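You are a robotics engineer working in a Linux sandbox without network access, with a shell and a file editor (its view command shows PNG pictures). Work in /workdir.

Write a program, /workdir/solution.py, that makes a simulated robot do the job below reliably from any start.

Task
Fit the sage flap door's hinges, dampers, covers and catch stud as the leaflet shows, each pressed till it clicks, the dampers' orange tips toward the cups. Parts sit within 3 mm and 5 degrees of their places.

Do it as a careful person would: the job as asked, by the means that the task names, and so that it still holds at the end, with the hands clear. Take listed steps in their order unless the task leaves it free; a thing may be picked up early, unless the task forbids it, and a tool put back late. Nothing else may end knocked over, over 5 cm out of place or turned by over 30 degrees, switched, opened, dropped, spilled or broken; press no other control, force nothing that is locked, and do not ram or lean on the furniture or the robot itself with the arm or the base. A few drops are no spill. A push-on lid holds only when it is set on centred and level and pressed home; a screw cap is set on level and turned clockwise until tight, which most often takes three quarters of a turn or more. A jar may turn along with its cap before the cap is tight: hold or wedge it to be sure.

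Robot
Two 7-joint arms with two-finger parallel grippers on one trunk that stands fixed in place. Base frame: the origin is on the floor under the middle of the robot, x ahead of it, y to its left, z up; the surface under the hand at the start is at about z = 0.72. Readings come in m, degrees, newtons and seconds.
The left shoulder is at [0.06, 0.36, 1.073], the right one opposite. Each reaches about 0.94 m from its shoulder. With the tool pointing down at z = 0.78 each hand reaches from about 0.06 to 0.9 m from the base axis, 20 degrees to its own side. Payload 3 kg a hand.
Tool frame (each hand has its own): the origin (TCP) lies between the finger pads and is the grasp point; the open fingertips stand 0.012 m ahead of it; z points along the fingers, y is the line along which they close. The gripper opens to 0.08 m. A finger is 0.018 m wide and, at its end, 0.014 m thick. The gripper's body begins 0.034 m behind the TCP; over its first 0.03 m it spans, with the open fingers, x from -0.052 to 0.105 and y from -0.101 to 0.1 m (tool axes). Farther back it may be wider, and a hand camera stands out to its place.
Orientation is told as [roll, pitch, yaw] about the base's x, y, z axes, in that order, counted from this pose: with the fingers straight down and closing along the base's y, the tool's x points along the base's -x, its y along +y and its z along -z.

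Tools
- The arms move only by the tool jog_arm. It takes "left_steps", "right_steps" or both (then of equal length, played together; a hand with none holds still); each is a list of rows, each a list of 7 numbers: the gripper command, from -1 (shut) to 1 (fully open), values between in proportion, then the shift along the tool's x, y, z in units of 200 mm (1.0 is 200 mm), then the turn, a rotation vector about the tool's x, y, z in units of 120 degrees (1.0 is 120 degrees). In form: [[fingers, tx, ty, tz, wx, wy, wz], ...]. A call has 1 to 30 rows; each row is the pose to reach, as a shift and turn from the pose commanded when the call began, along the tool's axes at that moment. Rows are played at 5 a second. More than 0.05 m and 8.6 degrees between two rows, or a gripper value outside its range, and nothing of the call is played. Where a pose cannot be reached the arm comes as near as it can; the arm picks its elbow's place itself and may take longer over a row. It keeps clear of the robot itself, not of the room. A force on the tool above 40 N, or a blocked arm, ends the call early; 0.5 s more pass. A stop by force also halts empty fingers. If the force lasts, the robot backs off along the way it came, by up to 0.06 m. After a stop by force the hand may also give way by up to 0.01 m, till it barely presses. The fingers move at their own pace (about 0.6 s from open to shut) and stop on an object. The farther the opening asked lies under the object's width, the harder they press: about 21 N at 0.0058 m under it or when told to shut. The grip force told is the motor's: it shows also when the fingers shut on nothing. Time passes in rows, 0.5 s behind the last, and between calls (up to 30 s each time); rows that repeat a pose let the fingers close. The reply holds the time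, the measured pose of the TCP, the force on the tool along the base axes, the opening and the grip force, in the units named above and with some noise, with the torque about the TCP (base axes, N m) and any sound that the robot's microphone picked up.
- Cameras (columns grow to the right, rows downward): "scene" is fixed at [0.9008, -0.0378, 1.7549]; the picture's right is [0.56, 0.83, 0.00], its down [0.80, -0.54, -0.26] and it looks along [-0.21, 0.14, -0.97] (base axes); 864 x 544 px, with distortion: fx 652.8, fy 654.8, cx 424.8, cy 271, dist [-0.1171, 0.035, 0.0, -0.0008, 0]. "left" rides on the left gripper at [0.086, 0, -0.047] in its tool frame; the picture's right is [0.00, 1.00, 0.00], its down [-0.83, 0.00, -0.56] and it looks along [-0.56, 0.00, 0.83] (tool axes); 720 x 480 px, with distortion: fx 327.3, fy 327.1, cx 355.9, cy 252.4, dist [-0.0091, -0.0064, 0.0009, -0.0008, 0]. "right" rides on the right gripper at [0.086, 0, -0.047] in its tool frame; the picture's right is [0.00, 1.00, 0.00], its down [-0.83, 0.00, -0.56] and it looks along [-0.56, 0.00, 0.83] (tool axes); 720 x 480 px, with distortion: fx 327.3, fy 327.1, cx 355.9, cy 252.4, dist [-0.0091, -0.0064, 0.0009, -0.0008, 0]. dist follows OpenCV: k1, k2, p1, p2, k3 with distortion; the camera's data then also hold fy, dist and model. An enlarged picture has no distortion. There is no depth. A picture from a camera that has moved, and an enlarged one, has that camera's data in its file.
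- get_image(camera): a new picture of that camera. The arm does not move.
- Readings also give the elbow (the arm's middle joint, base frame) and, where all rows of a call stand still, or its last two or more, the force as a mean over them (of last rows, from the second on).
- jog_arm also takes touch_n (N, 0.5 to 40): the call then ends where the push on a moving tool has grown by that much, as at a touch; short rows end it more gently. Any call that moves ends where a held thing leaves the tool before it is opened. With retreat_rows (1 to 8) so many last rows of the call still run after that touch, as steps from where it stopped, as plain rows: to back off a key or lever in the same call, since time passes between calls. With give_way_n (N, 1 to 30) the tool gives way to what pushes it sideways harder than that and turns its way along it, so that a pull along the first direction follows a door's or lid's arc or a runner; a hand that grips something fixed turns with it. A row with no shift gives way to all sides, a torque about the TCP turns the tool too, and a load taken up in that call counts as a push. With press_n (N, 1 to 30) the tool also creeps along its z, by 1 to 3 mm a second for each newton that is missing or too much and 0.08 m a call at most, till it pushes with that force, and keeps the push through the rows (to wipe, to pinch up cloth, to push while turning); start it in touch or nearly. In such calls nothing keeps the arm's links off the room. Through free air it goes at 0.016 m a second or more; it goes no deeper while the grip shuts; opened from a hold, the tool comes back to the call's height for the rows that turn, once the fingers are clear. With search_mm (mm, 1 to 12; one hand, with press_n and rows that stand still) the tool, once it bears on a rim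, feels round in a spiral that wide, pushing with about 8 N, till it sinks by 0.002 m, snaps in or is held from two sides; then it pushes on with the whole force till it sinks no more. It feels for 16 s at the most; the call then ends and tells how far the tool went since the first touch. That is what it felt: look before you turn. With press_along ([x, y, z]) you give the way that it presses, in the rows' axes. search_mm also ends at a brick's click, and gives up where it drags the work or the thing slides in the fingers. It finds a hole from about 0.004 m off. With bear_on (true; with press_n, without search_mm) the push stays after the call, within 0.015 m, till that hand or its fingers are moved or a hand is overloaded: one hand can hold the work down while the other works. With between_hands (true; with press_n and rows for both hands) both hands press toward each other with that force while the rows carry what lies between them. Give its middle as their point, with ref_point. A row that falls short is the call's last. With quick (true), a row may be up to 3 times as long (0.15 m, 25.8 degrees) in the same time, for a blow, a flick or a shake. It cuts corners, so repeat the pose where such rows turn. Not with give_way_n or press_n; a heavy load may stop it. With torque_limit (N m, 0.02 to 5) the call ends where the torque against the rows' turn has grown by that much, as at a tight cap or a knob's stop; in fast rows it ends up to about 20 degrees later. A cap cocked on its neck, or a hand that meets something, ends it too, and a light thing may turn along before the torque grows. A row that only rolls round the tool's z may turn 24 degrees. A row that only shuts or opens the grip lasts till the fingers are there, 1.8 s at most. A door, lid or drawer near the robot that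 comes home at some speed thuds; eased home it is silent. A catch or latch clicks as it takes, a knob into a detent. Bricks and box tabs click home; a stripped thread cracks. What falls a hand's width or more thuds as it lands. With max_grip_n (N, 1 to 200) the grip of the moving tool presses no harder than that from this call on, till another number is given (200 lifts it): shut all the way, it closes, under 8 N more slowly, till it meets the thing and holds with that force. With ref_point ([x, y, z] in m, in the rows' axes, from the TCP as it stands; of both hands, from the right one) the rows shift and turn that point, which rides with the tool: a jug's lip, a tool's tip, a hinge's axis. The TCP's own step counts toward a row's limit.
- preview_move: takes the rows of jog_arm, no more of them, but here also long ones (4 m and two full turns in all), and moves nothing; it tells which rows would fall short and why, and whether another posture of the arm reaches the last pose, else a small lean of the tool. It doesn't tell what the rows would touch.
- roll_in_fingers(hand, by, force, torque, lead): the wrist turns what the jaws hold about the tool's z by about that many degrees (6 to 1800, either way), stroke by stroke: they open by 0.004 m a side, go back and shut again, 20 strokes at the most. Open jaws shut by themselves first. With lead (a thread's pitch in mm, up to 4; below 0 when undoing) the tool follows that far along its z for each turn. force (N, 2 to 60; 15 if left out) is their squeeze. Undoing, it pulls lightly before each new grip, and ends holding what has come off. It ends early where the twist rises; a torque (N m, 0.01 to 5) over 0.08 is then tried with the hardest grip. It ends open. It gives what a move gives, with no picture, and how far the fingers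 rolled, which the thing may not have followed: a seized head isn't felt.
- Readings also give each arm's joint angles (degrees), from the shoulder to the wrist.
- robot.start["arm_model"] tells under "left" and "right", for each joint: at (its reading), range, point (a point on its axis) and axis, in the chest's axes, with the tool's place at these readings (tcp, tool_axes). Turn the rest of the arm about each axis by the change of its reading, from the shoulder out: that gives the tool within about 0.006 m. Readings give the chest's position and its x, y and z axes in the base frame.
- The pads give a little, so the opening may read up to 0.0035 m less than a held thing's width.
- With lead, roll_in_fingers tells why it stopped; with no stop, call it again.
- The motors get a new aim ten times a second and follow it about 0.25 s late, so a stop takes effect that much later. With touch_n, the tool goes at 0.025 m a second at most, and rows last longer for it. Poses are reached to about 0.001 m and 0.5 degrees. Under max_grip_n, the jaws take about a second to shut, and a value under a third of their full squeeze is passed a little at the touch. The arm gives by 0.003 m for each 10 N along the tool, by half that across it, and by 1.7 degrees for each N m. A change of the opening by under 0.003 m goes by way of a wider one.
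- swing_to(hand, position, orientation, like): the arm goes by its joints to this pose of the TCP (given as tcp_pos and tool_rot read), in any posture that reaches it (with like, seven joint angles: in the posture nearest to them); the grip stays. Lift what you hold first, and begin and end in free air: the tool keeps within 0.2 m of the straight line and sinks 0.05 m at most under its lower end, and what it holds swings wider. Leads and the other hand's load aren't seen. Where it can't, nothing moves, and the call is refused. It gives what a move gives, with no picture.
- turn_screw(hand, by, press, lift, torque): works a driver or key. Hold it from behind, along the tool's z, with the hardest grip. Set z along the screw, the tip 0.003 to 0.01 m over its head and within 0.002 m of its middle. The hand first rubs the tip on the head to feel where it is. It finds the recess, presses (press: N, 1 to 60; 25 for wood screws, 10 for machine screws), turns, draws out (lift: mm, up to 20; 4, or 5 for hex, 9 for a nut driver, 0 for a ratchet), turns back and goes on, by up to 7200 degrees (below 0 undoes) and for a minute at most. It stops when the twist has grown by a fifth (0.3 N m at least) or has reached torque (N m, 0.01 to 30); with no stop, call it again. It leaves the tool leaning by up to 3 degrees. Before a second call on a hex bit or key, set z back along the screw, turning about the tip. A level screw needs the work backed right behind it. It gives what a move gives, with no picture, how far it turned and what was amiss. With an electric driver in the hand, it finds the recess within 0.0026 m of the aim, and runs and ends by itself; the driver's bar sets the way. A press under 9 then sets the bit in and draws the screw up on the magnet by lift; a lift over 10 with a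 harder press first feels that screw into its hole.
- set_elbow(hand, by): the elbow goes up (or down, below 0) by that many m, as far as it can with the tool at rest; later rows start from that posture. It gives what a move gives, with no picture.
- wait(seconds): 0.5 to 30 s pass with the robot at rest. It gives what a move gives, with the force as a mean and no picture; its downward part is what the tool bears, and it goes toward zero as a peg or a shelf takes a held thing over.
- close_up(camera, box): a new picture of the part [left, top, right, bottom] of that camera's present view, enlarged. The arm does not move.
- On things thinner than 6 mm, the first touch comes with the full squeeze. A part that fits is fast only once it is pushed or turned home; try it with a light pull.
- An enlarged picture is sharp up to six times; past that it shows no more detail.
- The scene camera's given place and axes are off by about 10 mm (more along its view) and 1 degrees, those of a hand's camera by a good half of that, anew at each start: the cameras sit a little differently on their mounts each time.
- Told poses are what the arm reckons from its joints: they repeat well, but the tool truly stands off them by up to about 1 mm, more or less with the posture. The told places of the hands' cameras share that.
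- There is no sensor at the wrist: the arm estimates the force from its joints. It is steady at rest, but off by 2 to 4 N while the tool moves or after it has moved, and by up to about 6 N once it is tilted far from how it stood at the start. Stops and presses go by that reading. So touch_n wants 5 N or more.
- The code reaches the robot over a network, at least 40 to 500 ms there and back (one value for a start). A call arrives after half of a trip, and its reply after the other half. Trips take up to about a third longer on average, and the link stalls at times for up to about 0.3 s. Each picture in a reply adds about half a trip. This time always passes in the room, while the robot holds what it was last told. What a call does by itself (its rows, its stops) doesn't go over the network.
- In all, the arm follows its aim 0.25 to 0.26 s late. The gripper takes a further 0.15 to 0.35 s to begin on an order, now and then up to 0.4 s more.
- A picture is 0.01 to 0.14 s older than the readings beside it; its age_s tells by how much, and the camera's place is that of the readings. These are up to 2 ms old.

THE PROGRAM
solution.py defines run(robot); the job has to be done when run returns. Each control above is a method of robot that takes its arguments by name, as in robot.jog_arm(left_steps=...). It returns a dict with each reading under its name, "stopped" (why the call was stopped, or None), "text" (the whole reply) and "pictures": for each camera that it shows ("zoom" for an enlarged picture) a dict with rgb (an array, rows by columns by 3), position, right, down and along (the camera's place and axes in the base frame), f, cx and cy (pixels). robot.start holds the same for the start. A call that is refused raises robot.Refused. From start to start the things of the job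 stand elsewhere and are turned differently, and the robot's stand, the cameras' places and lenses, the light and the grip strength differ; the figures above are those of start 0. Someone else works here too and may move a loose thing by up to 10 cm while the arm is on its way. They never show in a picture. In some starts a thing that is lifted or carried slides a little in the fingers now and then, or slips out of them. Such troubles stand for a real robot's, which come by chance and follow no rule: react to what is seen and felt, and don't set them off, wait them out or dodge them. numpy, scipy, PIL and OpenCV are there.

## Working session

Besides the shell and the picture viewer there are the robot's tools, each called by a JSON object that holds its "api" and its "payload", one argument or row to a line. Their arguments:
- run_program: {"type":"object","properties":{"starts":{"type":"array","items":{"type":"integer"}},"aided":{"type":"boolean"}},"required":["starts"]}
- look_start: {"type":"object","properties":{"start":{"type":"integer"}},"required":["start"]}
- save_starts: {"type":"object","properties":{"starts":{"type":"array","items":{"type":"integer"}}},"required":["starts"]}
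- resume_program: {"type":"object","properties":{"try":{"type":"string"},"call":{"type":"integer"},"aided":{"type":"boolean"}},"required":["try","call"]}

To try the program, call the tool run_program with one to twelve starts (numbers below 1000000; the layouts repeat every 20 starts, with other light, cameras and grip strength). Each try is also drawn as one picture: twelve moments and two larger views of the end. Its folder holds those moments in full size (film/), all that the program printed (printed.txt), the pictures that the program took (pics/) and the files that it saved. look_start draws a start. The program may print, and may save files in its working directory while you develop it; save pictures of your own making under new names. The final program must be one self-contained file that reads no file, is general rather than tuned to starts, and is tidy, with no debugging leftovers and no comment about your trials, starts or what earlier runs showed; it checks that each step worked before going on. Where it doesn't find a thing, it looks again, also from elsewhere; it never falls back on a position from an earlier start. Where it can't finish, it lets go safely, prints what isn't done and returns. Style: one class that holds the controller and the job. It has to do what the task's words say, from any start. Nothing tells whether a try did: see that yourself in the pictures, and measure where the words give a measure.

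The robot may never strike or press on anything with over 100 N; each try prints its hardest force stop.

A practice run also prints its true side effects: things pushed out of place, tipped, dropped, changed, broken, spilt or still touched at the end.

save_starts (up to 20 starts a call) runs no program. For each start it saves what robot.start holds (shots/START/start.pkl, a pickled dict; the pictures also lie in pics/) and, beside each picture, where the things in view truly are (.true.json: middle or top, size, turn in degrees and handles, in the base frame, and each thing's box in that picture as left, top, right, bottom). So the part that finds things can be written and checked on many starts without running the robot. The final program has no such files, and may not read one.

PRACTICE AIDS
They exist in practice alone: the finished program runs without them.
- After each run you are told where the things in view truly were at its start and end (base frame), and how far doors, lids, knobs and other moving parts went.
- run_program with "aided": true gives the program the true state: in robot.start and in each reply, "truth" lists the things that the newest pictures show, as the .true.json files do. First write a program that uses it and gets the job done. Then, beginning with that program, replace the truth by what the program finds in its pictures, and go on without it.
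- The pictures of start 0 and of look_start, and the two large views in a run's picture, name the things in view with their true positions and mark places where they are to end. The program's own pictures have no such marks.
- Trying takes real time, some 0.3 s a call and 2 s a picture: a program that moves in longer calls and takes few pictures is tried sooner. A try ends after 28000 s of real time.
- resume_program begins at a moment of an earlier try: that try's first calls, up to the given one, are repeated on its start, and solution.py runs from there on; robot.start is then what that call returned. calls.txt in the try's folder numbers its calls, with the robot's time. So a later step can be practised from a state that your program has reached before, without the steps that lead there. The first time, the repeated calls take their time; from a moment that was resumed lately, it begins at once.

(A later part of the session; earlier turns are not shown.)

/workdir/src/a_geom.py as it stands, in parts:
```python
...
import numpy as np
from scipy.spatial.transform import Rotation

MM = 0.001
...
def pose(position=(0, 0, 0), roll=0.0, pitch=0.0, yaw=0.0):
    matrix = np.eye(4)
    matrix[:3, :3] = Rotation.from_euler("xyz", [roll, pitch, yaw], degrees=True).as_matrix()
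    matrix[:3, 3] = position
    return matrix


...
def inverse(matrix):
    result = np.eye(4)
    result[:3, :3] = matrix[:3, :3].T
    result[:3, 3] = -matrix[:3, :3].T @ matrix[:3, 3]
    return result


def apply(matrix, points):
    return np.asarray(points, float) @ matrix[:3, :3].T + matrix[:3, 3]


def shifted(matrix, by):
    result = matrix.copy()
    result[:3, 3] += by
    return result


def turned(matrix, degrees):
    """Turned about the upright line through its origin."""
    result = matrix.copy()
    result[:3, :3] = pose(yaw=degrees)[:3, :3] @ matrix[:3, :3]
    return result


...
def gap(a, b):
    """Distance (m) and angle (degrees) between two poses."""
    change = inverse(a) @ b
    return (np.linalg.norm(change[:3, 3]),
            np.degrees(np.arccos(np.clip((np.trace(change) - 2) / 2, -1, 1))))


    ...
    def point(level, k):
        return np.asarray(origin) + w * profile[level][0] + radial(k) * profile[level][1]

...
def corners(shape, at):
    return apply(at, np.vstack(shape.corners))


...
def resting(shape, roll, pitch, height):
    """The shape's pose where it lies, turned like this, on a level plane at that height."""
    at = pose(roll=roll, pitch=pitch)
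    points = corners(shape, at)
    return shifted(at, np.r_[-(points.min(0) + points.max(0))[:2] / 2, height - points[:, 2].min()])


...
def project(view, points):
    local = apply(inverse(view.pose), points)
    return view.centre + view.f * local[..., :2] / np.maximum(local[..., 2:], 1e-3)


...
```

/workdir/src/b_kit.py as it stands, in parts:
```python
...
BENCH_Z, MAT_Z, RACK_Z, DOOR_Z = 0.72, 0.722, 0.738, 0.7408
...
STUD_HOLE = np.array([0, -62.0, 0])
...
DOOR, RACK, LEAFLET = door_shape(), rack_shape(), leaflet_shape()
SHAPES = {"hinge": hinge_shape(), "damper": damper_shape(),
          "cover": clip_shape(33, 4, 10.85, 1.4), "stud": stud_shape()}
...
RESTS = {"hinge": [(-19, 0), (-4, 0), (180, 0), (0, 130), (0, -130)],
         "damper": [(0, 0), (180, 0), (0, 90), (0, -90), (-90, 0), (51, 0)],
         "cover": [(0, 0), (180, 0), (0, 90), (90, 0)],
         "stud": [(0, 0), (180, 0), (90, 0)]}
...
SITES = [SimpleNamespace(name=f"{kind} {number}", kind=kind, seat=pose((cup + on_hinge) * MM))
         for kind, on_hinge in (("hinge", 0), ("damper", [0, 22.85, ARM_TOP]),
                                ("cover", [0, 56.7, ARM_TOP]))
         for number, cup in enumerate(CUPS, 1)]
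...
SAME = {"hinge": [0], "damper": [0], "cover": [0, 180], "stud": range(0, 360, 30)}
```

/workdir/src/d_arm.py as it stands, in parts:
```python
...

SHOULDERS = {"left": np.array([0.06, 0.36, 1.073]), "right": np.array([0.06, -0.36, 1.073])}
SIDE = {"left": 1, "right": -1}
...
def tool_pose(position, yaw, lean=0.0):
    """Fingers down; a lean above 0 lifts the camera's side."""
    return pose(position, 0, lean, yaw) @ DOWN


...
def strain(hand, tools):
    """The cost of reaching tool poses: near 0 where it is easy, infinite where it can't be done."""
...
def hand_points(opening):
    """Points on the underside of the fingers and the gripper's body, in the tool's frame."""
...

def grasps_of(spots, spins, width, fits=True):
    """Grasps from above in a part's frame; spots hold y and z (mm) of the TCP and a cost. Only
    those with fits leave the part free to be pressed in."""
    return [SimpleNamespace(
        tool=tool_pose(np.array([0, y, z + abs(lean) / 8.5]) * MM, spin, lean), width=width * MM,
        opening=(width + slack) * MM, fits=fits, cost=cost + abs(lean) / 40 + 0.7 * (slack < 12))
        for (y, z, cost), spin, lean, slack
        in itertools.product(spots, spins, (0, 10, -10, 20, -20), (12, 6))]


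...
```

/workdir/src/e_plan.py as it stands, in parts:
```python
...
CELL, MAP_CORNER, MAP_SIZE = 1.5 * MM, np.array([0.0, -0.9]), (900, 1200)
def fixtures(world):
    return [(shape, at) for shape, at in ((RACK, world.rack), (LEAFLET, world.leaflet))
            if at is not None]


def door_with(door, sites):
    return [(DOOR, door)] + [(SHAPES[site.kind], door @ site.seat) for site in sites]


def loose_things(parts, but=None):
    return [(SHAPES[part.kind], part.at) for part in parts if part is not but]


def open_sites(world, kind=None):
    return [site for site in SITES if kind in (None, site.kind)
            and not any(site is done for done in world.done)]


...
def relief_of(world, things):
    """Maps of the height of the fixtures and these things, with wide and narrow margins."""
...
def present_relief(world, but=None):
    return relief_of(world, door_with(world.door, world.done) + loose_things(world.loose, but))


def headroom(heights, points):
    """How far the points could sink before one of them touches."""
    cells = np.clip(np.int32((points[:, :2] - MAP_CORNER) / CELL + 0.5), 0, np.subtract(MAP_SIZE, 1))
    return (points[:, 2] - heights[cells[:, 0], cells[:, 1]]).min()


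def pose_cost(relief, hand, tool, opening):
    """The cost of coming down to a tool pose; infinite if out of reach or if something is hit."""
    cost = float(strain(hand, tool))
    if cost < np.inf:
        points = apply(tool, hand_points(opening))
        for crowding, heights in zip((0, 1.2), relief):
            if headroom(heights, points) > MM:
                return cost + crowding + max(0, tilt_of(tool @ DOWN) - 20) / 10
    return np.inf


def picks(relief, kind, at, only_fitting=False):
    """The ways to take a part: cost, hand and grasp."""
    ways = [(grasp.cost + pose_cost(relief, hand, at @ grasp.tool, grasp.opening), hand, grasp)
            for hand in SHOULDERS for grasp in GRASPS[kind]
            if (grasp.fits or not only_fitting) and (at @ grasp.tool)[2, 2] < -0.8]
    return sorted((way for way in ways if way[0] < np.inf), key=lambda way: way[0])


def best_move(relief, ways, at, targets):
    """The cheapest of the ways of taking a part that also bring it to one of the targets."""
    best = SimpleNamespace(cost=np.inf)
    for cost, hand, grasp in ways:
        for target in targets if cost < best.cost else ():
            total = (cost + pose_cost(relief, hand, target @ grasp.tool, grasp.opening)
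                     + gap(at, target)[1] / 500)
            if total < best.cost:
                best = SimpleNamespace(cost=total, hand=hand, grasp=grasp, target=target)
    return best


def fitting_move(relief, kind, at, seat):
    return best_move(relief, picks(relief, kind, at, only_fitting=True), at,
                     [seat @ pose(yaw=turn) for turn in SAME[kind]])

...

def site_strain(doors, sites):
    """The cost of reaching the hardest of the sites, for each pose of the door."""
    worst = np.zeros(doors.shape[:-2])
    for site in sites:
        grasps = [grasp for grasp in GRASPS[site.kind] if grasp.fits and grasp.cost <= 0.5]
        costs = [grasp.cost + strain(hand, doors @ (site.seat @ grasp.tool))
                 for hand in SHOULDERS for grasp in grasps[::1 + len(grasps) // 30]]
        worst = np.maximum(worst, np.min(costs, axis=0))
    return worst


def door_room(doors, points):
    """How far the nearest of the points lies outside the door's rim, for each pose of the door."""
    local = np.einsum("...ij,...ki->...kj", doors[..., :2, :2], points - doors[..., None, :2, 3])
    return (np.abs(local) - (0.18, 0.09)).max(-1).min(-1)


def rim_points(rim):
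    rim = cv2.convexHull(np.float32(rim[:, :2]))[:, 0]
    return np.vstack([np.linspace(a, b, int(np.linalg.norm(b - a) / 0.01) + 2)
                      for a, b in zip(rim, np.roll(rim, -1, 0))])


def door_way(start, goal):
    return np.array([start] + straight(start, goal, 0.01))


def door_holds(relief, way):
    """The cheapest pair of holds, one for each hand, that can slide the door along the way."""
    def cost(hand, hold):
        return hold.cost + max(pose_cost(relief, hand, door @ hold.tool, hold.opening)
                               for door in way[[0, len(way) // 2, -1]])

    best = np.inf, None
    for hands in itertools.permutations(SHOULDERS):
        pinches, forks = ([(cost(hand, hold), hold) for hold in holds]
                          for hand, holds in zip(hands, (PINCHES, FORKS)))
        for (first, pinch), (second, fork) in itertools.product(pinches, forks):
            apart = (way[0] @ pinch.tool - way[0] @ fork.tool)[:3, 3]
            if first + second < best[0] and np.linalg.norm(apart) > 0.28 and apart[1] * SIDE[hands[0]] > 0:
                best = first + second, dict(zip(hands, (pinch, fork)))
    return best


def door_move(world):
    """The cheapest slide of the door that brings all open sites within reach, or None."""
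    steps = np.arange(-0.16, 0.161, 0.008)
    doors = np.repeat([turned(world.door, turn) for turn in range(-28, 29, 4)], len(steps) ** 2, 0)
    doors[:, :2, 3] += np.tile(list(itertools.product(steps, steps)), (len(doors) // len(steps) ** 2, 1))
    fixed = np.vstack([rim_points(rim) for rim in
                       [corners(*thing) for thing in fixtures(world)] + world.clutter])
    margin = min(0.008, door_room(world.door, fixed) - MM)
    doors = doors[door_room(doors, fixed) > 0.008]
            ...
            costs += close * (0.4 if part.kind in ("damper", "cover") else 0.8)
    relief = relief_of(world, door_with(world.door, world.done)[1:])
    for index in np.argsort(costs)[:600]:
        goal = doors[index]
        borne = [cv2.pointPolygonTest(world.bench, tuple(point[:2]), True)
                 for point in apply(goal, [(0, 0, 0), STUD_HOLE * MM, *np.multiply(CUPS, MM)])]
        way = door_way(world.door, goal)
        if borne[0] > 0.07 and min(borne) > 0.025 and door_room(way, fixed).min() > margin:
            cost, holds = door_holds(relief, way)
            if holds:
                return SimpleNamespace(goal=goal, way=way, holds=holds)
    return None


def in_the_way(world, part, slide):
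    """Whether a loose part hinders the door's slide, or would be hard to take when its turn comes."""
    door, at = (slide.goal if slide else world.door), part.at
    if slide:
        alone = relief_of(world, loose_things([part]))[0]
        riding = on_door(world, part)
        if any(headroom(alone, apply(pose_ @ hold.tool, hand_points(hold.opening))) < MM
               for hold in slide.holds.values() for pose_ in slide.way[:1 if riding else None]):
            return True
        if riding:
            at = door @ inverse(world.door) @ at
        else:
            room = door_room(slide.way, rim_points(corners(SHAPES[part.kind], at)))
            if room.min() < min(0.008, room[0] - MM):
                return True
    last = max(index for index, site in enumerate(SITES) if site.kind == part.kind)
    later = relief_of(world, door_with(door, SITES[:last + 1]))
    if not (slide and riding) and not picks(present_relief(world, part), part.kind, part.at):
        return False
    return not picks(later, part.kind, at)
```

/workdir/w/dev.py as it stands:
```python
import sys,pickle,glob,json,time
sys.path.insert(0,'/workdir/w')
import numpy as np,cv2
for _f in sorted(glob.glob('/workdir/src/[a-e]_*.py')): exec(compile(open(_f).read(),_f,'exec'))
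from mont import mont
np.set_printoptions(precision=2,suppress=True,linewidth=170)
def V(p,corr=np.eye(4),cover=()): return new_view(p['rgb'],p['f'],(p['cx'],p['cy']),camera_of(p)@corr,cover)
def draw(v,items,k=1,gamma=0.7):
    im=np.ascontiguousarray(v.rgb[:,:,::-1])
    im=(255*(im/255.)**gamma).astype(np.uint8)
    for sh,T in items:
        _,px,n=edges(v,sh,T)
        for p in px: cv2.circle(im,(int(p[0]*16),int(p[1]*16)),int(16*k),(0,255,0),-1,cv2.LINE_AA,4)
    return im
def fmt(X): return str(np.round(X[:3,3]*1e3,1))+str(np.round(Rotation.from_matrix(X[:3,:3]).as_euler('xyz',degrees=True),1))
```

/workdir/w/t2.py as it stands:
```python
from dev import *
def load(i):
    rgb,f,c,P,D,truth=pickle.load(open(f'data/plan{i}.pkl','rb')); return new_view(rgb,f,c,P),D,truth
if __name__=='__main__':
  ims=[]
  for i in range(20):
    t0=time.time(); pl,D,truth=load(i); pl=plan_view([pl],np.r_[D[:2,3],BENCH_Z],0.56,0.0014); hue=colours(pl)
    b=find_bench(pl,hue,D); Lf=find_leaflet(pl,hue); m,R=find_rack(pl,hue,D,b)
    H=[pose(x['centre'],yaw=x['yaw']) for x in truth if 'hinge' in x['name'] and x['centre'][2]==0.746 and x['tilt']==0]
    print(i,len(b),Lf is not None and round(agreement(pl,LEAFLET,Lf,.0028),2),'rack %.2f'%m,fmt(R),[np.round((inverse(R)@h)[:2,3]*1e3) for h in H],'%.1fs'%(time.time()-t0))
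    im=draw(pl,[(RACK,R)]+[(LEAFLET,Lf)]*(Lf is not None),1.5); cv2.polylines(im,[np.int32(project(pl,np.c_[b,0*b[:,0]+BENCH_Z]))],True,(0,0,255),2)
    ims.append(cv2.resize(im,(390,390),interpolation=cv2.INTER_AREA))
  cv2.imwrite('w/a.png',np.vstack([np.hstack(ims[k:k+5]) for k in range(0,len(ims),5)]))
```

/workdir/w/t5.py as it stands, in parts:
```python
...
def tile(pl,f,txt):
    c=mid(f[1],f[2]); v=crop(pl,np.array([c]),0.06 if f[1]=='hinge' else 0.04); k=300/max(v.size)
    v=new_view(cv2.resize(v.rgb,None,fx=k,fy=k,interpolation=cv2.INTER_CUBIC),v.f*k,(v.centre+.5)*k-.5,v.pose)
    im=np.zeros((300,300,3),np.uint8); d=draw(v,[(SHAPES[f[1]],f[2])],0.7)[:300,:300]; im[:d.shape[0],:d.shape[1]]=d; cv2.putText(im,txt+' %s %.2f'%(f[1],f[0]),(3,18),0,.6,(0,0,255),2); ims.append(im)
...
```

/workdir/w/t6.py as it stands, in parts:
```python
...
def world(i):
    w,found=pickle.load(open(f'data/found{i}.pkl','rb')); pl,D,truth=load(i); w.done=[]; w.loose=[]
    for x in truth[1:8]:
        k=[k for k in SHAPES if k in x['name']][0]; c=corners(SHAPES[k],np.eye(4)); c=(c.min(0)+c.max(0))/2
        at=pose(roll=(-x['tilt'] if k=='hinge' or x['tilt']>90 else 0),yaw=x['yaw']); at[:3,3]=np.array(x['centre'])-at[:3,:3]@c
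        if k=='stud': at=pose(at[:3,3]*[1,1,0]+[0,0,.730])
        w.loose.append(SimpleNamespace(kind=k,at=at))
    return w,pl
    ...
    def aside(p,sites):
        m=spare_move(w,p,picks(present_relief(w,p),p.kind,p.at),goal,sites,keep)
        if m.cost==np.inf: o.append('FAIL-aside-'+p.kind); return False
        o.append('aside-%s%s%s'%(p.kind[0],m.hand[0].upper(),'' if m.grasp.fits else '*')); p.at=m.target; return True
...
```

View /workdir/start0/pics/000_scene.png

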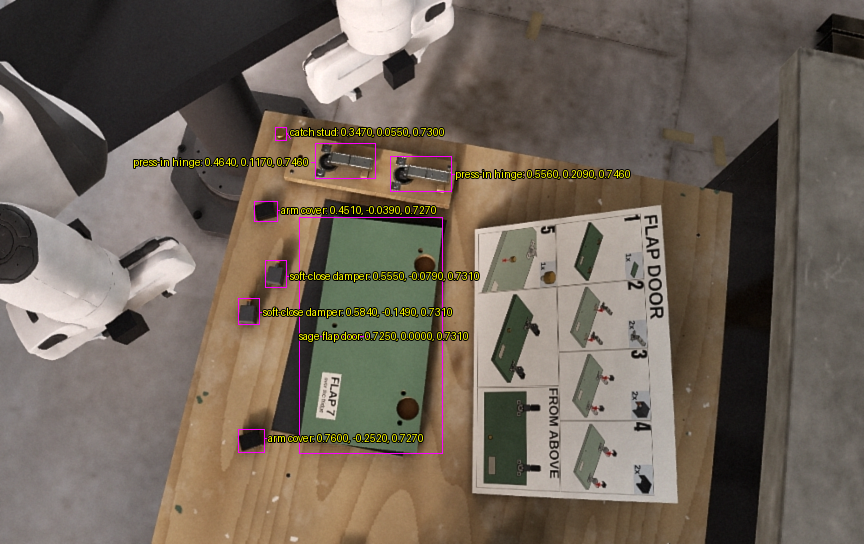

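```bash
cd /workdir; python3 - <<'E'
s=open('src/d_arm.py').read()
i=s.index('def grasps_of')
s=s[:i]+'''def new_hold(tool, opening, cost, **more):
    """A place of the tool on a thing, in the thing's frame, with the opening on the way there."""
    return SimpleNamespace(tool=tool, opening=opening, cost=cost,
                           points=apply(tool, hand_points(opening)), **more)


def grasps_of(spots, spins, width, fits=True):
    """Grasps from above; spots hold y and z (mm) of the TCP and a cost. Only those with fits
    leave the part free to be pressed in."""
    return [new_hold(tool_pose(np.array([0, y, z + abs(lean) / 7]) * MM, spin, lean),
                     (width + slack) * MM, cost + abs(lean) / 40 + 0.7 * (slack < 12),
                     width=width * MM, fits=fits)
            for (y, z, cost), spin, lean, slack
            in itertools.product(spots, spins, (0, 10, -10, 20, -20), (12, 6))]


GRASPS = {
    "hinge": (grasps_of([(16, 21, 0), (16, 25, 0.6)], (90, -90), 17.8)
              + grasps_of([(28, 23, 0.8), (50, 24, 1.2)], (90, -90), 17.8, fits=False)),
    "damper": (grasps_of([(0, 10, 0), (0, 15, 0.6)], (90, -90), 24.3)
               + grasps_of([(-6, 13, 1.5)], (0, 180), 39.1, fits=False)),
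    "cover": (grasps_of([(0, 5, 0), (0, 8.5, 0.6)], (90, -90), 24.3)
              + grasps_of([(0, 8.5, 1.5)], (0, 180), 33, fits=False)),
    "stud": grasps_of([(0, 14.5, 0)], SAME["stud"], 18)}

# To slide the door, one hand pinches the wall behind a cup hole and the other forks a corner.
PINCHES = [new_hold(tool_pose((cup + [0, 18.25, 4]) * MM, spin, lean), 0.014, lean / 20, closed=0)
           for cup in CUPS for spin in (0, 180) for lean in (0, 10)]
FORKS = [new_hold(tool_pose(np.array([x * 173.6, y * 83.6, -1]) * MM, x * y * 45 + spin), 0.048, 0,
                  closed=0.038)
         for x in (-1, 1) for y in (-1, 1) for spin in (0, 180)]
'''
s=s.replace('''SHOULDERS = {''','''HANDS = ("left", "right")
SHOULDERS = {''')
open('src/d_arm.py','w').write(s)

s=open('src/e_plan.py').read()
a=s.index('def headroom'); b=s.index('def site_strain')
s=s[:a]+'''def headroom(heights, points):
    """How far each set of points could sink before one of them touches."""
    cells = np.int32((points[..., :2] - MAP_CORNER) / CELL + 0.5)
    under = heights.take(cells[..., 0] * MAP_SIZE[1] + cells[..., 1], mode="clip")
    return (points[..., 2] - under).min(-1)


def hold_costs(relief, holds, at):
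    """For each hand and each hold on a thing at that pose, the cost of coming down to it:
    infinite where it is out of reach or something is hit."""
    tools = at @ np.array([hold.tool for hold in holds])
    points = apply(at, np.array([hold.points for hold in holds]))
    lean = np.degrees(np.arccos(np.clip(-tools[:, 2, 2], -1, 1)))
    wide, narrow = (headroom(heights, points) > MM for heights in relief)
    costs = np.where(narrow & (lean < 37), 1.2 * ~wide + np.maximum(lean - 20, 0) / 10, np.inf)
    return np.array([costs + strain(hand, tools) for hand in HANDS])


def taking_costs(relief, kind, at):
    return hold_costs(relief, GRASPS[kind], at) + [grasp.cost for grasp in GRASPS[kind]]


def best_move(relief, kind, taking, at, targets):
    """The cheapest way to bring a part to one of the targets, given the costs of taking it."""
    costs = np.array([taking + hold_costs(relief, GRASPS[kind], target) + gap(at, target)[1] / 500
                      for target in targets])
    target, hand, grasp = np.unravel_index(costs.argmin(), costs.shape)
    return SimpleNamespace(cost=costs.min(), hand=HANDS[hand], grasp=GRASPS[kind][grasp],
                           target=targets[target])


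def fitting_move(relief, kind, at, seat):
    taking = np.where([grasp.fits for grasp in GRASPS[kind]], taking_costs(relief, kind, at), np.inf)
    return best_move(relief, kind, taking, at, [seat @ pose(yaw=turn) for turn in SAME[kind]])


def spare_spots(world, part, keep_clear):
    """Costs and poses, in the door's frame, of the free spots on the door, the cheapest first."""
    shape, back = SHAPES[part.kind], inverse(world.door)
    things = ([(other, back @ at) for other, at in loose_things(world.loose, part)]
              + door_with(np.eye(4), SITES)[1:])
    taken = KDTree(np.vstack([rim_points(corners(*thing)) for thing in things]))
    lying = resting(shape, *RESTS[part.kind][0], 0)
    low = [point[:2] for point in keep_clear if point[2] < corners(shape, lying)[:, 2].max() + 4 * MM]
    hands = KDTree(low + [(1, 1)])
    spots = []
    for yaw in range(0, 1 if part.kind == "stud" else 360, 45):
        rim = rim_points(corners(shape, turned(lying, yaw)))
        for shift in np.array(list(itertools.product(range(-150, 151, 15), range(-60, 61, 15)))) * MM:
            points = rim + shift
            if (np.abs(points) < (0.172, 0.082)).all() and hands.query(points)[0].min() > 0.015:
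                spot, room = shifted(turned(lying, yaw), [*shift, 0]), taken.query(points)[0].min()
                if room > 0.022:
                    spots.append((4 * gap(world.door @ spot, part.at)[0] + 40 * max(0, 0.04 - room)
                                  + min(yaw, 360 - yaw) / 400, spot))
    return sorted(spots, key=lambda entry: entry[0])


def spare_move(world, part, taking, door, keep_clear=()):
    """The cheapest move of a part to a free spot on the door, from which it can be fitted once the
    door lies at the given pose. keep_clear holds points in the door's frame."""
    relief, later = present_relief(world, part), relief_of(world, door_with(door, world.done))
    best, tried = SimpleNamespace(cost=np.inf), 0
    for cost, spot in spare_spots(world, part, keep_clear):
        move = best_move(relief, part.kind, taking, part.at, [world.door @ spot])
        move.cost += cost
        if move.cost < best.cost:
            then = [fitting_move(later, part.kind, door @ spot, door @ site.seat).cost
                    for site in open_sites(world, part.kind)]
            move.cost += min(then) / 2 + np.minimum(then, 10).mean() / 2
            best = min(best, move, key=lambda entry: entry.cost)
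        tried += best.cost < np.inf
        if tried > 150:
            break
    return best


'''+s[b:]
a=s.index('def door_holds'); b=s.index('def door_move')
s=s[:a]+'''def door_holds(relief, way):
    """The cheapest pair of holds, one for each hand, that can slide the door along the way."""
    holds = PINCHES + FORKS
    costs = np.max([hold_costs(relief, holds, door) for door in way[[0, len(way) // 2, -1]]], axis=0)
    pairs = []
    for (i, left), (k, right) in itertools.product(enumerate(holds), repeat=2):
        cost = costs[0, i] + costs[1, k] + left.cost + right.cost
        apart = way[0, :3, :3] @ (left.tool - right.tool)[:3, 3]
        if cost < np.inf and left.closed != right.closed and np.linalg.norm(apart) > 0.28 < 1 + apart[1] * 100:
            pairs.append((cost, dict(left=left, right=right)))
    return min(pairs, key=lambda pair: pair[0])[1] if pairs else None


'''.replace("np.linalg.norm(apart) > 0.28 < 1 + apart[1] * 100","apart[1] > 0 and np.linalg.norm(apart) > 0.28")+s[b:]
s=s.replace("cost, holds = door_holds(relief, way)","holds = door_holds(relief, way)")
s=s.replace("for hand in SHOULDERS for grasp in grasps[::1 + len(grasps) // 30]]","for hand in HANDS for grasp in grasps]")
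s=s.replace("headroom(alone, apply(pose_ @ hold.tool, hand_points(hold.opening))) < MM","headroom(alone, apply(pose_, hold.points)) < MM")
s=s.replace('''    if not (slide and riding) and not picks(present_relief(world, part), part.kind, part.at):
        return False
    return not picks(later, part.kind, at)''','''    return taking_costs(later, part.kind, at).min() == np.inf''')
open('src/e_plan.py','w').write(s)
s=open('src/a_geom.py').read()
s=s.replace("from scipy.spatial.transform import Rotation","from scipy.spatial import KDTree\nfrom scipy.spatial.transform import Rotation")
open('src/a_geom.py','w').write(s)
s=open('w/t6.py').read()
s=s.replace("spare_move(w,p,picks(present_relief(w,p),p.kind,p.at),goal,sites,keep)","spare_move(w,p,taking_costs(present_relief(w,p),p.kind,p.at),goal,keep)")
open('w/t6.py','w').write(s)
E
export OMP_NUM_THREADS=1 OPENBLAS_NUM_THREADS=1; timeout 500 python3 w/t6.py; cat w/core0.py | head -90
```

```text
0 inf slide(-20,-49,-24){'l':(-115,86),'r':(173,-83)} h1L0:0.5 h2R20:1.2 d1L0:0.7 d2R20:1.5 c1L0:0.7 c2R20:2.0 sdL0:0.5 2s
1 0.3 h1L0:0.4 h2R0:0.5 d2R0:0.5 d1L0:0.8 c1L0:0.6 c2R10:0.7 sdR0:0.4 0s
2 inf slide(-23,-21,-24){'l':(-115,86),'r':(173,-83)} h1L0:0.6 h2R20:1.2 d2R10:1.1 d1R20:1.3 c1L0:0.6 c2R20:1.4 sdR0:0.5 4s
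3 1.7 h1L0:0.4 h2R20:1.2 d1L0:0.6 aside-dL* d2R20:1.2 c1L0:0.7 c2R20:2.8 sdR0:0.5 2s
4 1.7 h1L0:0.4 h2R20:1.1 d1L0:0.6 d2L10:2.1 c1L0:0.6 c2R20:2.0 sdR0:0.5 0s
5 inf slide(-20,-54,-24){'l':(-115,86),'r':(173,-83)} h1L20:1.2 h2R20:1.3 d1L20:1.4 aside-dR* d2R20:1.2 c1L20:1.8 c2R20:2.1 sdR10:0.9 6s
6 0.3 h2L0:0.6 h1R0:2.5 d2R0:0.5 d1R10:1.0 c2R0:0.5 c1R10:0.8 sdR0:0.5 0s
7 inf slide(-10,-34,-27){'l':(-115,86),'r':(173,-83)} aside-cL aside-dR aside-cR h1L0:0.5 h2R20:1.2 d1L0:0.6 d2R10:2.4 c1L0:0.6 c2R20:1.7 sdL0:0.6 10s
8 1.2 h1L0:0.4 h2L20:1.0 d1L0:0.8 d2L0:3.9 c1L0:0.6 c2L20:1.7 sdL0:0.5 1s
9 0.3 h2R0:0.5 h1L0:0.7 d2R0:0.4 d1R0:0.7 c2R0:0.4 c1R0:0.6 sdR0:0.4 1s
10 1.0 h2L0:0.8 h1R0:1.0 d2R0:0.6 d1R10:3.3 c2R0:0.5 c1R20:2.1 sdR20:1.2 1s
11 NO SLIDE
12 0.3 aside-cL h2L0:0.7 h1L0:0.8 d2L0:0.7 d1L0:3.0 c2L0:0.5 c1R0:1.8 sdL0:0.5 3s
13 1.6 h1L0:0.4 h2L10:2.9 d1L0:0.9 d2L20:3.2 c1L0:0.6 aside-cR c2L20:2.0 sdL0:0.5 2s
14 1.5 h1L0:0.4 h2R20:1.1 d1R10:1.1 aside-dL* d2R20:1.3 c1L0:0.5 c2L10:2.1 sdR0:0.5 2s
15 0.8 h1L0:0.4 h2R0:0.8 d1L0:0.6 d2R0:1.0 c1R10:0.8 c2R20:1.2 sdL0:0.5 1s
16 inf slide(-8,-23,-15){'l':(-115,86),'r':(173,-83)} h1L0:0.6 h2R20:1.1 d1L0:0.7 d2R10:1.9 c1L0:0.7 c2R10:1.8 sdR0:0.5 5s
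17 0.2 h1R0:0.5 h2L0:0.8 d1R0:0.5 d2R0:0.7 c1R0:0.4 c2L0:0.6 sdR0:0.5 0s
18 inf slide(-16,-96,-28){'l':(-115,86),'r':(173,-83)} aside-dL h1L0:0.5 h2R20:1.2 d1L0:0.6 d2R0:2.6 c1L0:0.7 c2R20:1.5 sdL0:1.8 6s
19 1.6 h1L0:0.4 h2R20:1.1 d1L0:0.6 d2R10:1.5 c1L0:0.6 c2R20:1.8 sdR0:0.5 0s

from scipy.optimize import least_squares
import pickle
DOWN = np.diag([-1.0, 1.0, -1.0, 1.0])
CAMERA = np.array([[0,-0.8269,-0.5623,0.086],[1,0,0,0],[0,-0.5623,0.8269,-0.047],[0,0,0,1.]])
def tool(p,yaw,pitch=0): return pose(p,0,pitch,yaw)@DOWN
class T:
    def __init__(s,robot):
        s.r=robot; s.last=robot.start; s.g={'left':1.,'right':1.}; s.n=0
        s.corr={'left':twist([-0.914e-3,1.4e-3,-6.711e-3,*np.radians([0.129,0.431,0.006])]),'right':twist([-1.86e-3,0.703e-3,12.283e-3,*np.radians([0.31,0.111,0.001])])}
        s.lens={h:robot.start['pictures'][h] for h in s.g} if 'left' in robot.start.get('pictures',{}) else {h:dict(f=327.3,cx=355.9,cy=252.4) for h in s.g}
    def at(s,h): return pose(s.last[h+'_tcp_pos'],*s.last[h+'_tool_rot'])@DOWN
    def move(s,h,goal,w=None,step=0.04,ang=7.5,hold=1,say=None,**kw):
        if w is not None: s.g[h]=w/0.04-1
        while True:
            d=untwist(inverse(s.at(h))@goal)
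            n=int(max(1,np.ceil(np.linalg.norm(d[:3])/step),np.ceil(np.degrees(np.linalg.norm(d[3:]))/ang)))
            rows=[[s.g[h],*map(float,d[:3]*k/n/0.2),*map(float,np.degrees(d[3:])*k/n/120)] for k in range(1,n+1)]
            rows+=[rows[-1]]*hold
            s.last=s.r.jog_arm(**{h+'_steps':rows[:30]},**kw)
            if len(rows)<=30 or s.last['stopped']: break
        l=s.last; extra=[x for x in l['text'].split('\n') if not x.startswith(('left','right','chest','time_s'))]
        if say or extra: print(say,'t%.1f'%l['time_s'],l[h+'_tcp_pos'],l[h+'_tool_rot'],'F',l.get(h+'_mean force',l[h+'_contact_force']),'w',l[h+'_width'],l[h+'_grasp_force'],[x[:150] for x in extra])
        return l
    def zoom(s,h,pts,name=None,margin=0.008):
        cam=s.at(h)@CAMERA@s.corr[h]; loc=apply(inverse(cam),pts); L=s.lens[h]
        u=L['f']*loc[:,:2]/loc[:,2:]+[L['cx'],L['cy']]; m=margin*L['f']/loc[:,2].mean()
        lo=np.maximum(u.min(0)-m,0); hi=np.minimum(u.max(0)+m,[720,480])
        r=s.r.close_up(camera=h,box=[int(x) for x in (*lo,*hi)]); p=r['pictures']['zoom']
        v=View(p,s.corr[h],[(finger_shape(s.last[h+'_width']),s.at(h))])
        if name: pickle.dump((p,dict(tool=s.at(h),w=s.last[h+'_width'])),open(name+'.pkl','wb'))
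        return v
def show(name,v,items):
    im=(255*(v.rgb[:,:,::-1]/255.)**0.7).astype(np.uint8).copy()
    for sh,X in items:
        for p in v.edges(sh,X)[2]: cv2.circle(im,(int(p[0]*16),int(p[1]*16)),16,(0,255,0),-1,cv2.LINE_AA,4)
    cv2.imwrite(name+'.png',im[::-1,::-1])
def fmt(X): return str(np.round(X[:3,3]*1e3,2))+str(np.round(Rotation.from_matrix(X[:3,:3]).as_euler('xyz',degrees=True),2))
def pts(sh,X): return apply(X,np.vstack(sh.corners))
def reach(b,h,goal,**kw):
    for k in range(3):
        b.move(h,goal,**kw)
        d,a=gap(b.at(h),goal)
        if d<0.0012 and a<0.8: break
def gpitch(z,y,flip,lean): return pose([0,y,z])@pose(roll=lean)@tool([0,0,0],90+180*flip)
def doit(b,h,kind,X,seatfn,base,B,G,hover,name):
    S=SHAPES[kind]
    reach(b,h,shifted(X@G,[0,0,0.06]),w=0.045)
    v=b.zoom(h,pts(S,X),name+'a',0.012)
    X=fit(S,X,[v],spread(4,4,1,1,1,4 if kind!='stud' else .01)); print(kind,fmt(X),agreement(S,X,[v])); show(name+'a',v,[(S,X)])
    b.move(h,shifted(X@G,[0,0,0.02]),step=0.015)
    b.move(h,X@G,step=0.008,say='down')
    b.move(h,b.at(h),w=0,hold=4,say='grip')
    b.move(h,shifted(b.at(h),[0,0,0.07]),step=0.01,say='lift')
    seat=B@seatfn
    b.move(h,shifted(seat@G,[0,0,0.05]))
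    b.move(h,shifted(seat@G,[0,0,hover+0.006]),step=0.01,hold=2)
    G2=G
    for k in range(2):
        X=b.at(h)@inverse(G2)
        v=b.zoom(h,np.vstack([pts(S,X),apply(seat,grid(0.03,0.01)),pts(base,B) if base is not DOOR else pts(S,X)]),name+'h%d'%k)
        X=fit(S,X,[v],spread(1,3,3,3,1,1)); print('inhand',fmt(inverse(b.at(h)@inverse(G))@X),agreement(S,X,[v]))
        show(name+'i%d'%k,v,[(S,X)])
        v.cover.append((S,X))
        if base is not DOOR: v.cover.append((DOOR,B@pose(-CUPS[0]*MM)))
        d2=fit(base,B,[v],spread(2,2,1,.5,.5,.5)); print('base',fmt(inverse(B)@d2),agreement(base,d2,[v]))
        show(name+'h%d'%k,v,[(base,d2)])
        G2=inverse(X)@b.at(h); seat=d2@seatfn
        if kind=='stud': G2=pose(yaw=-yaw_of(G2@inverse(G)))@G2
        b.move(h,shifted(seat@G2,[0,0,hover]),step=0.01,hold=2,say='hover')
    print('seat z',(seat@G2)[:3,3])
    b.move(h,shifted(seat@G2,[0,0,-0.002]),step=0.003,touch_n=6,say='touch')
    for f in (6,10,14,18,22,26,30):
        if 'heard' in b.last['text']: break
        r=b.move(h,b.at(h),hold=5,press_n=f,press_along=list(map(float,-b.at(h)[2,:3])),say='press%d'%f)
    b.move(h,b.at(h),w=0.04,hold=3,say='open')
    reach(b,h,shifted(b.at(h),[0,0,0.05]),step=0.01,say='lift')
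    v=b.zoom(h,pts(S,seat),name+'s',0.02); X=fit(S,seat,[v],spread(1,3,3,3,1,1)); print('seated',fmt(inverse(seat)@X)); show(name+'s',v,[(S,X)])
    return d2
```

```bash
cd /workdir; export OMP_NUM_THREADS=1 OPENBLAS_NUM_THREADS=1; cat > w/t7.py <<'E'
from t2 import *
src=open('w/t6.py').read().split('ims=[]')[0]; exec(src)
w,pl=world(11)
print(fmt(w.door),w.bench)
steps = np.arange(-0.2, 0.201, 0.008)
doors = np.repeat([turned(w.door, turn) for turn in range(-48, 49, 4)], len(steps) ** 2, 0)
doors[:, :2, 3] += np.tile(list(itertools.product(steps, steps)), (len(doors) // len(steps) ** 2, 1))
fixed = np.vstack([rim_points(rim) for rim in [corners(*thing) for thing in fixtures(w)] + w.clutter])
print(door_room(w.door,fixed))
doors = doors[door_room(doors, fixed) > 0.008]
c=site_strain(doors,SITES); doors=doors[c<2.2]; c=c[c<2.2]; print(len(c))
d=np.linalg.norm((doors-w.door)[:,:2,3],axis=1)
relief=relief_of(w,[])
for k in np.argsort(d+c/10)[:400:20]:
    g=doors[k]; way=door_way(w.door,g)
    print(fmt(inverse(w.door)@g),'%.2f'%c[k],[round(cv2.pointPolygonTest(w.bench, tuple(p[:2]), True),3) for p in apply(g, [(0, 0, 0), STUD_HOLE * MM, *np.multiply(CUPS, MM)])],'%.3f'%door_room(way,fixed).min(),door_holds(relief,way) is not None)
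print(hold_costs(relief,PINCHES+FORKS,w.door))
im=draw(pl,[(DOOR,w.door)]+fixtures(w)+loose_things(w.loose),1.5); cv2.polylines(im,[np.int32(project(pl,np.c_[w.bench,0*w.bench[:,0]+BENCH_Z]))],True,(0,0,255),2)
cv2.imwrite('w/b.png',cv2.resize(im,(900,900),interpolation=cv2.INTER_AREA))
E
python3 w/t7.py
```

```text
[764.  -40.  740.8][  0.   0. -44.] [[ 1.08  0.52]
 [ 0.83  0.52]
 [ 0.33  0.03]
 [ 0.33  0.01]
 [ 0.7  -0.36]
 [ 0.74 -0.35]
 [ 1.13 -0.14]
 [ 1.32 -0.02]
 [ 1.32  0.2 ]]
0.03763605505988263
6766
[-24.2 -90.1   0. ][  0.   0. -32.] 0.83 [0.18, 0.126, 0.269, 0.129] 0.009 False
[ -18.8 -107.2    0. ][  0.   0. -32.] 0.83 [0.163, 0.109, 0.275, 0.119] 0.014 False
[ -18.8 -107.2    0. ][  0.   0. -36.] 0.88 [0.163, 0.112, 0.284, 0.117] 0.012 False
[ -19.  -118.5    0. ][  0.   0. -24.] 0.83 [0.151, 0.094, 0.259, 0.122] 0.014 False
[ -25.2 -146.7    0. ][  0.   0. -24.] 0.58 [0.123, 0.066, 0.231, 0.12] 0.009 False
[ -65.1 -162.9    0. ][ 0.  0. 48.] 0.33 [0.106, 0.065, 0.063, 0.238] -0.008 False
[   3.  -152.8    0. ][  0.   0. -28.] 0.58 [0.118, 0.062, 0.23, 0.088] 0.029 False
[ -25.  -135.3    0. ][  0.   0. -20.] 0.75 [0.134, 0.076, 0.236, 0.127] 0.011 False
[ -14.5 -180.8    0. ][  0.   0. -28.] 0.33 [0.089, 0.034, 0.202, 0.096] 0.018 False
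[ -19.6 -152.4    0. ][  0.   0. -16.] 0.62 [0.117, 0.057, 0.213, 0.122] 0.018 False
[ -14.1 -158.2    0. ][  0.   0. -28.] 0.57 [0.112, 0.056, 0.225, 0.102] 0.017 False
[ -25.4 -158.     0. ][  0.   0. -32.] 0.58 [0.112, 0.058, 0.229, 0.11] 0.010 False
[  -2.4 -135.7    0. ][  0.   0. -36.] 0.83 [0.134, 0.083, 0.256, 0.093] 0.025 False
[ -7.3 -96.1   0. ][  0.   0. -36.] 1.24 [0.174, 0.123, 0.295, 0.109] 0.021 False
[ -25.  -135.3    0. ][ 0.  0. -8.] 0.83 [0.134, 0.073, 0.216, 0.143] 0.022 False
[ -41.9 -129.4    0. ][ 0.  0. -4.] 0.86 [0.14, 0.078, 0.205, 0.167] 0.011 False
[ -19.  -118.5    0. ][  0.   0. -40.] 1.03 [0.151, 0.103, 0.277, 0.112] 0.014 False
[  -8.1 -141.3    0. ][  0.   0. -20.] 0.82 [0.129, 0.07, 0.23, 0.109] 0.024 False
[  14.5 -141.7    0. ][  0.   0. -28.] 0.82 [0.129, 0.073, 0.242, 0.08] 0.037 False
[  14.5 -141.7    0. ][  0.   0. -36.] 0.83 [0.129, 0.078, 0.251, 0.075] 0.035 False
[[0.33 0.94  inf  inf  inf  inf  inf  inf 0.27 0.27 0.3   inf  inf  inf  inf  inf]
 [ inf  inf  inf  inf  inf  inf  inf  inf 0.29 0.29  inf  inf  inf  inf  inf  inf]]
```

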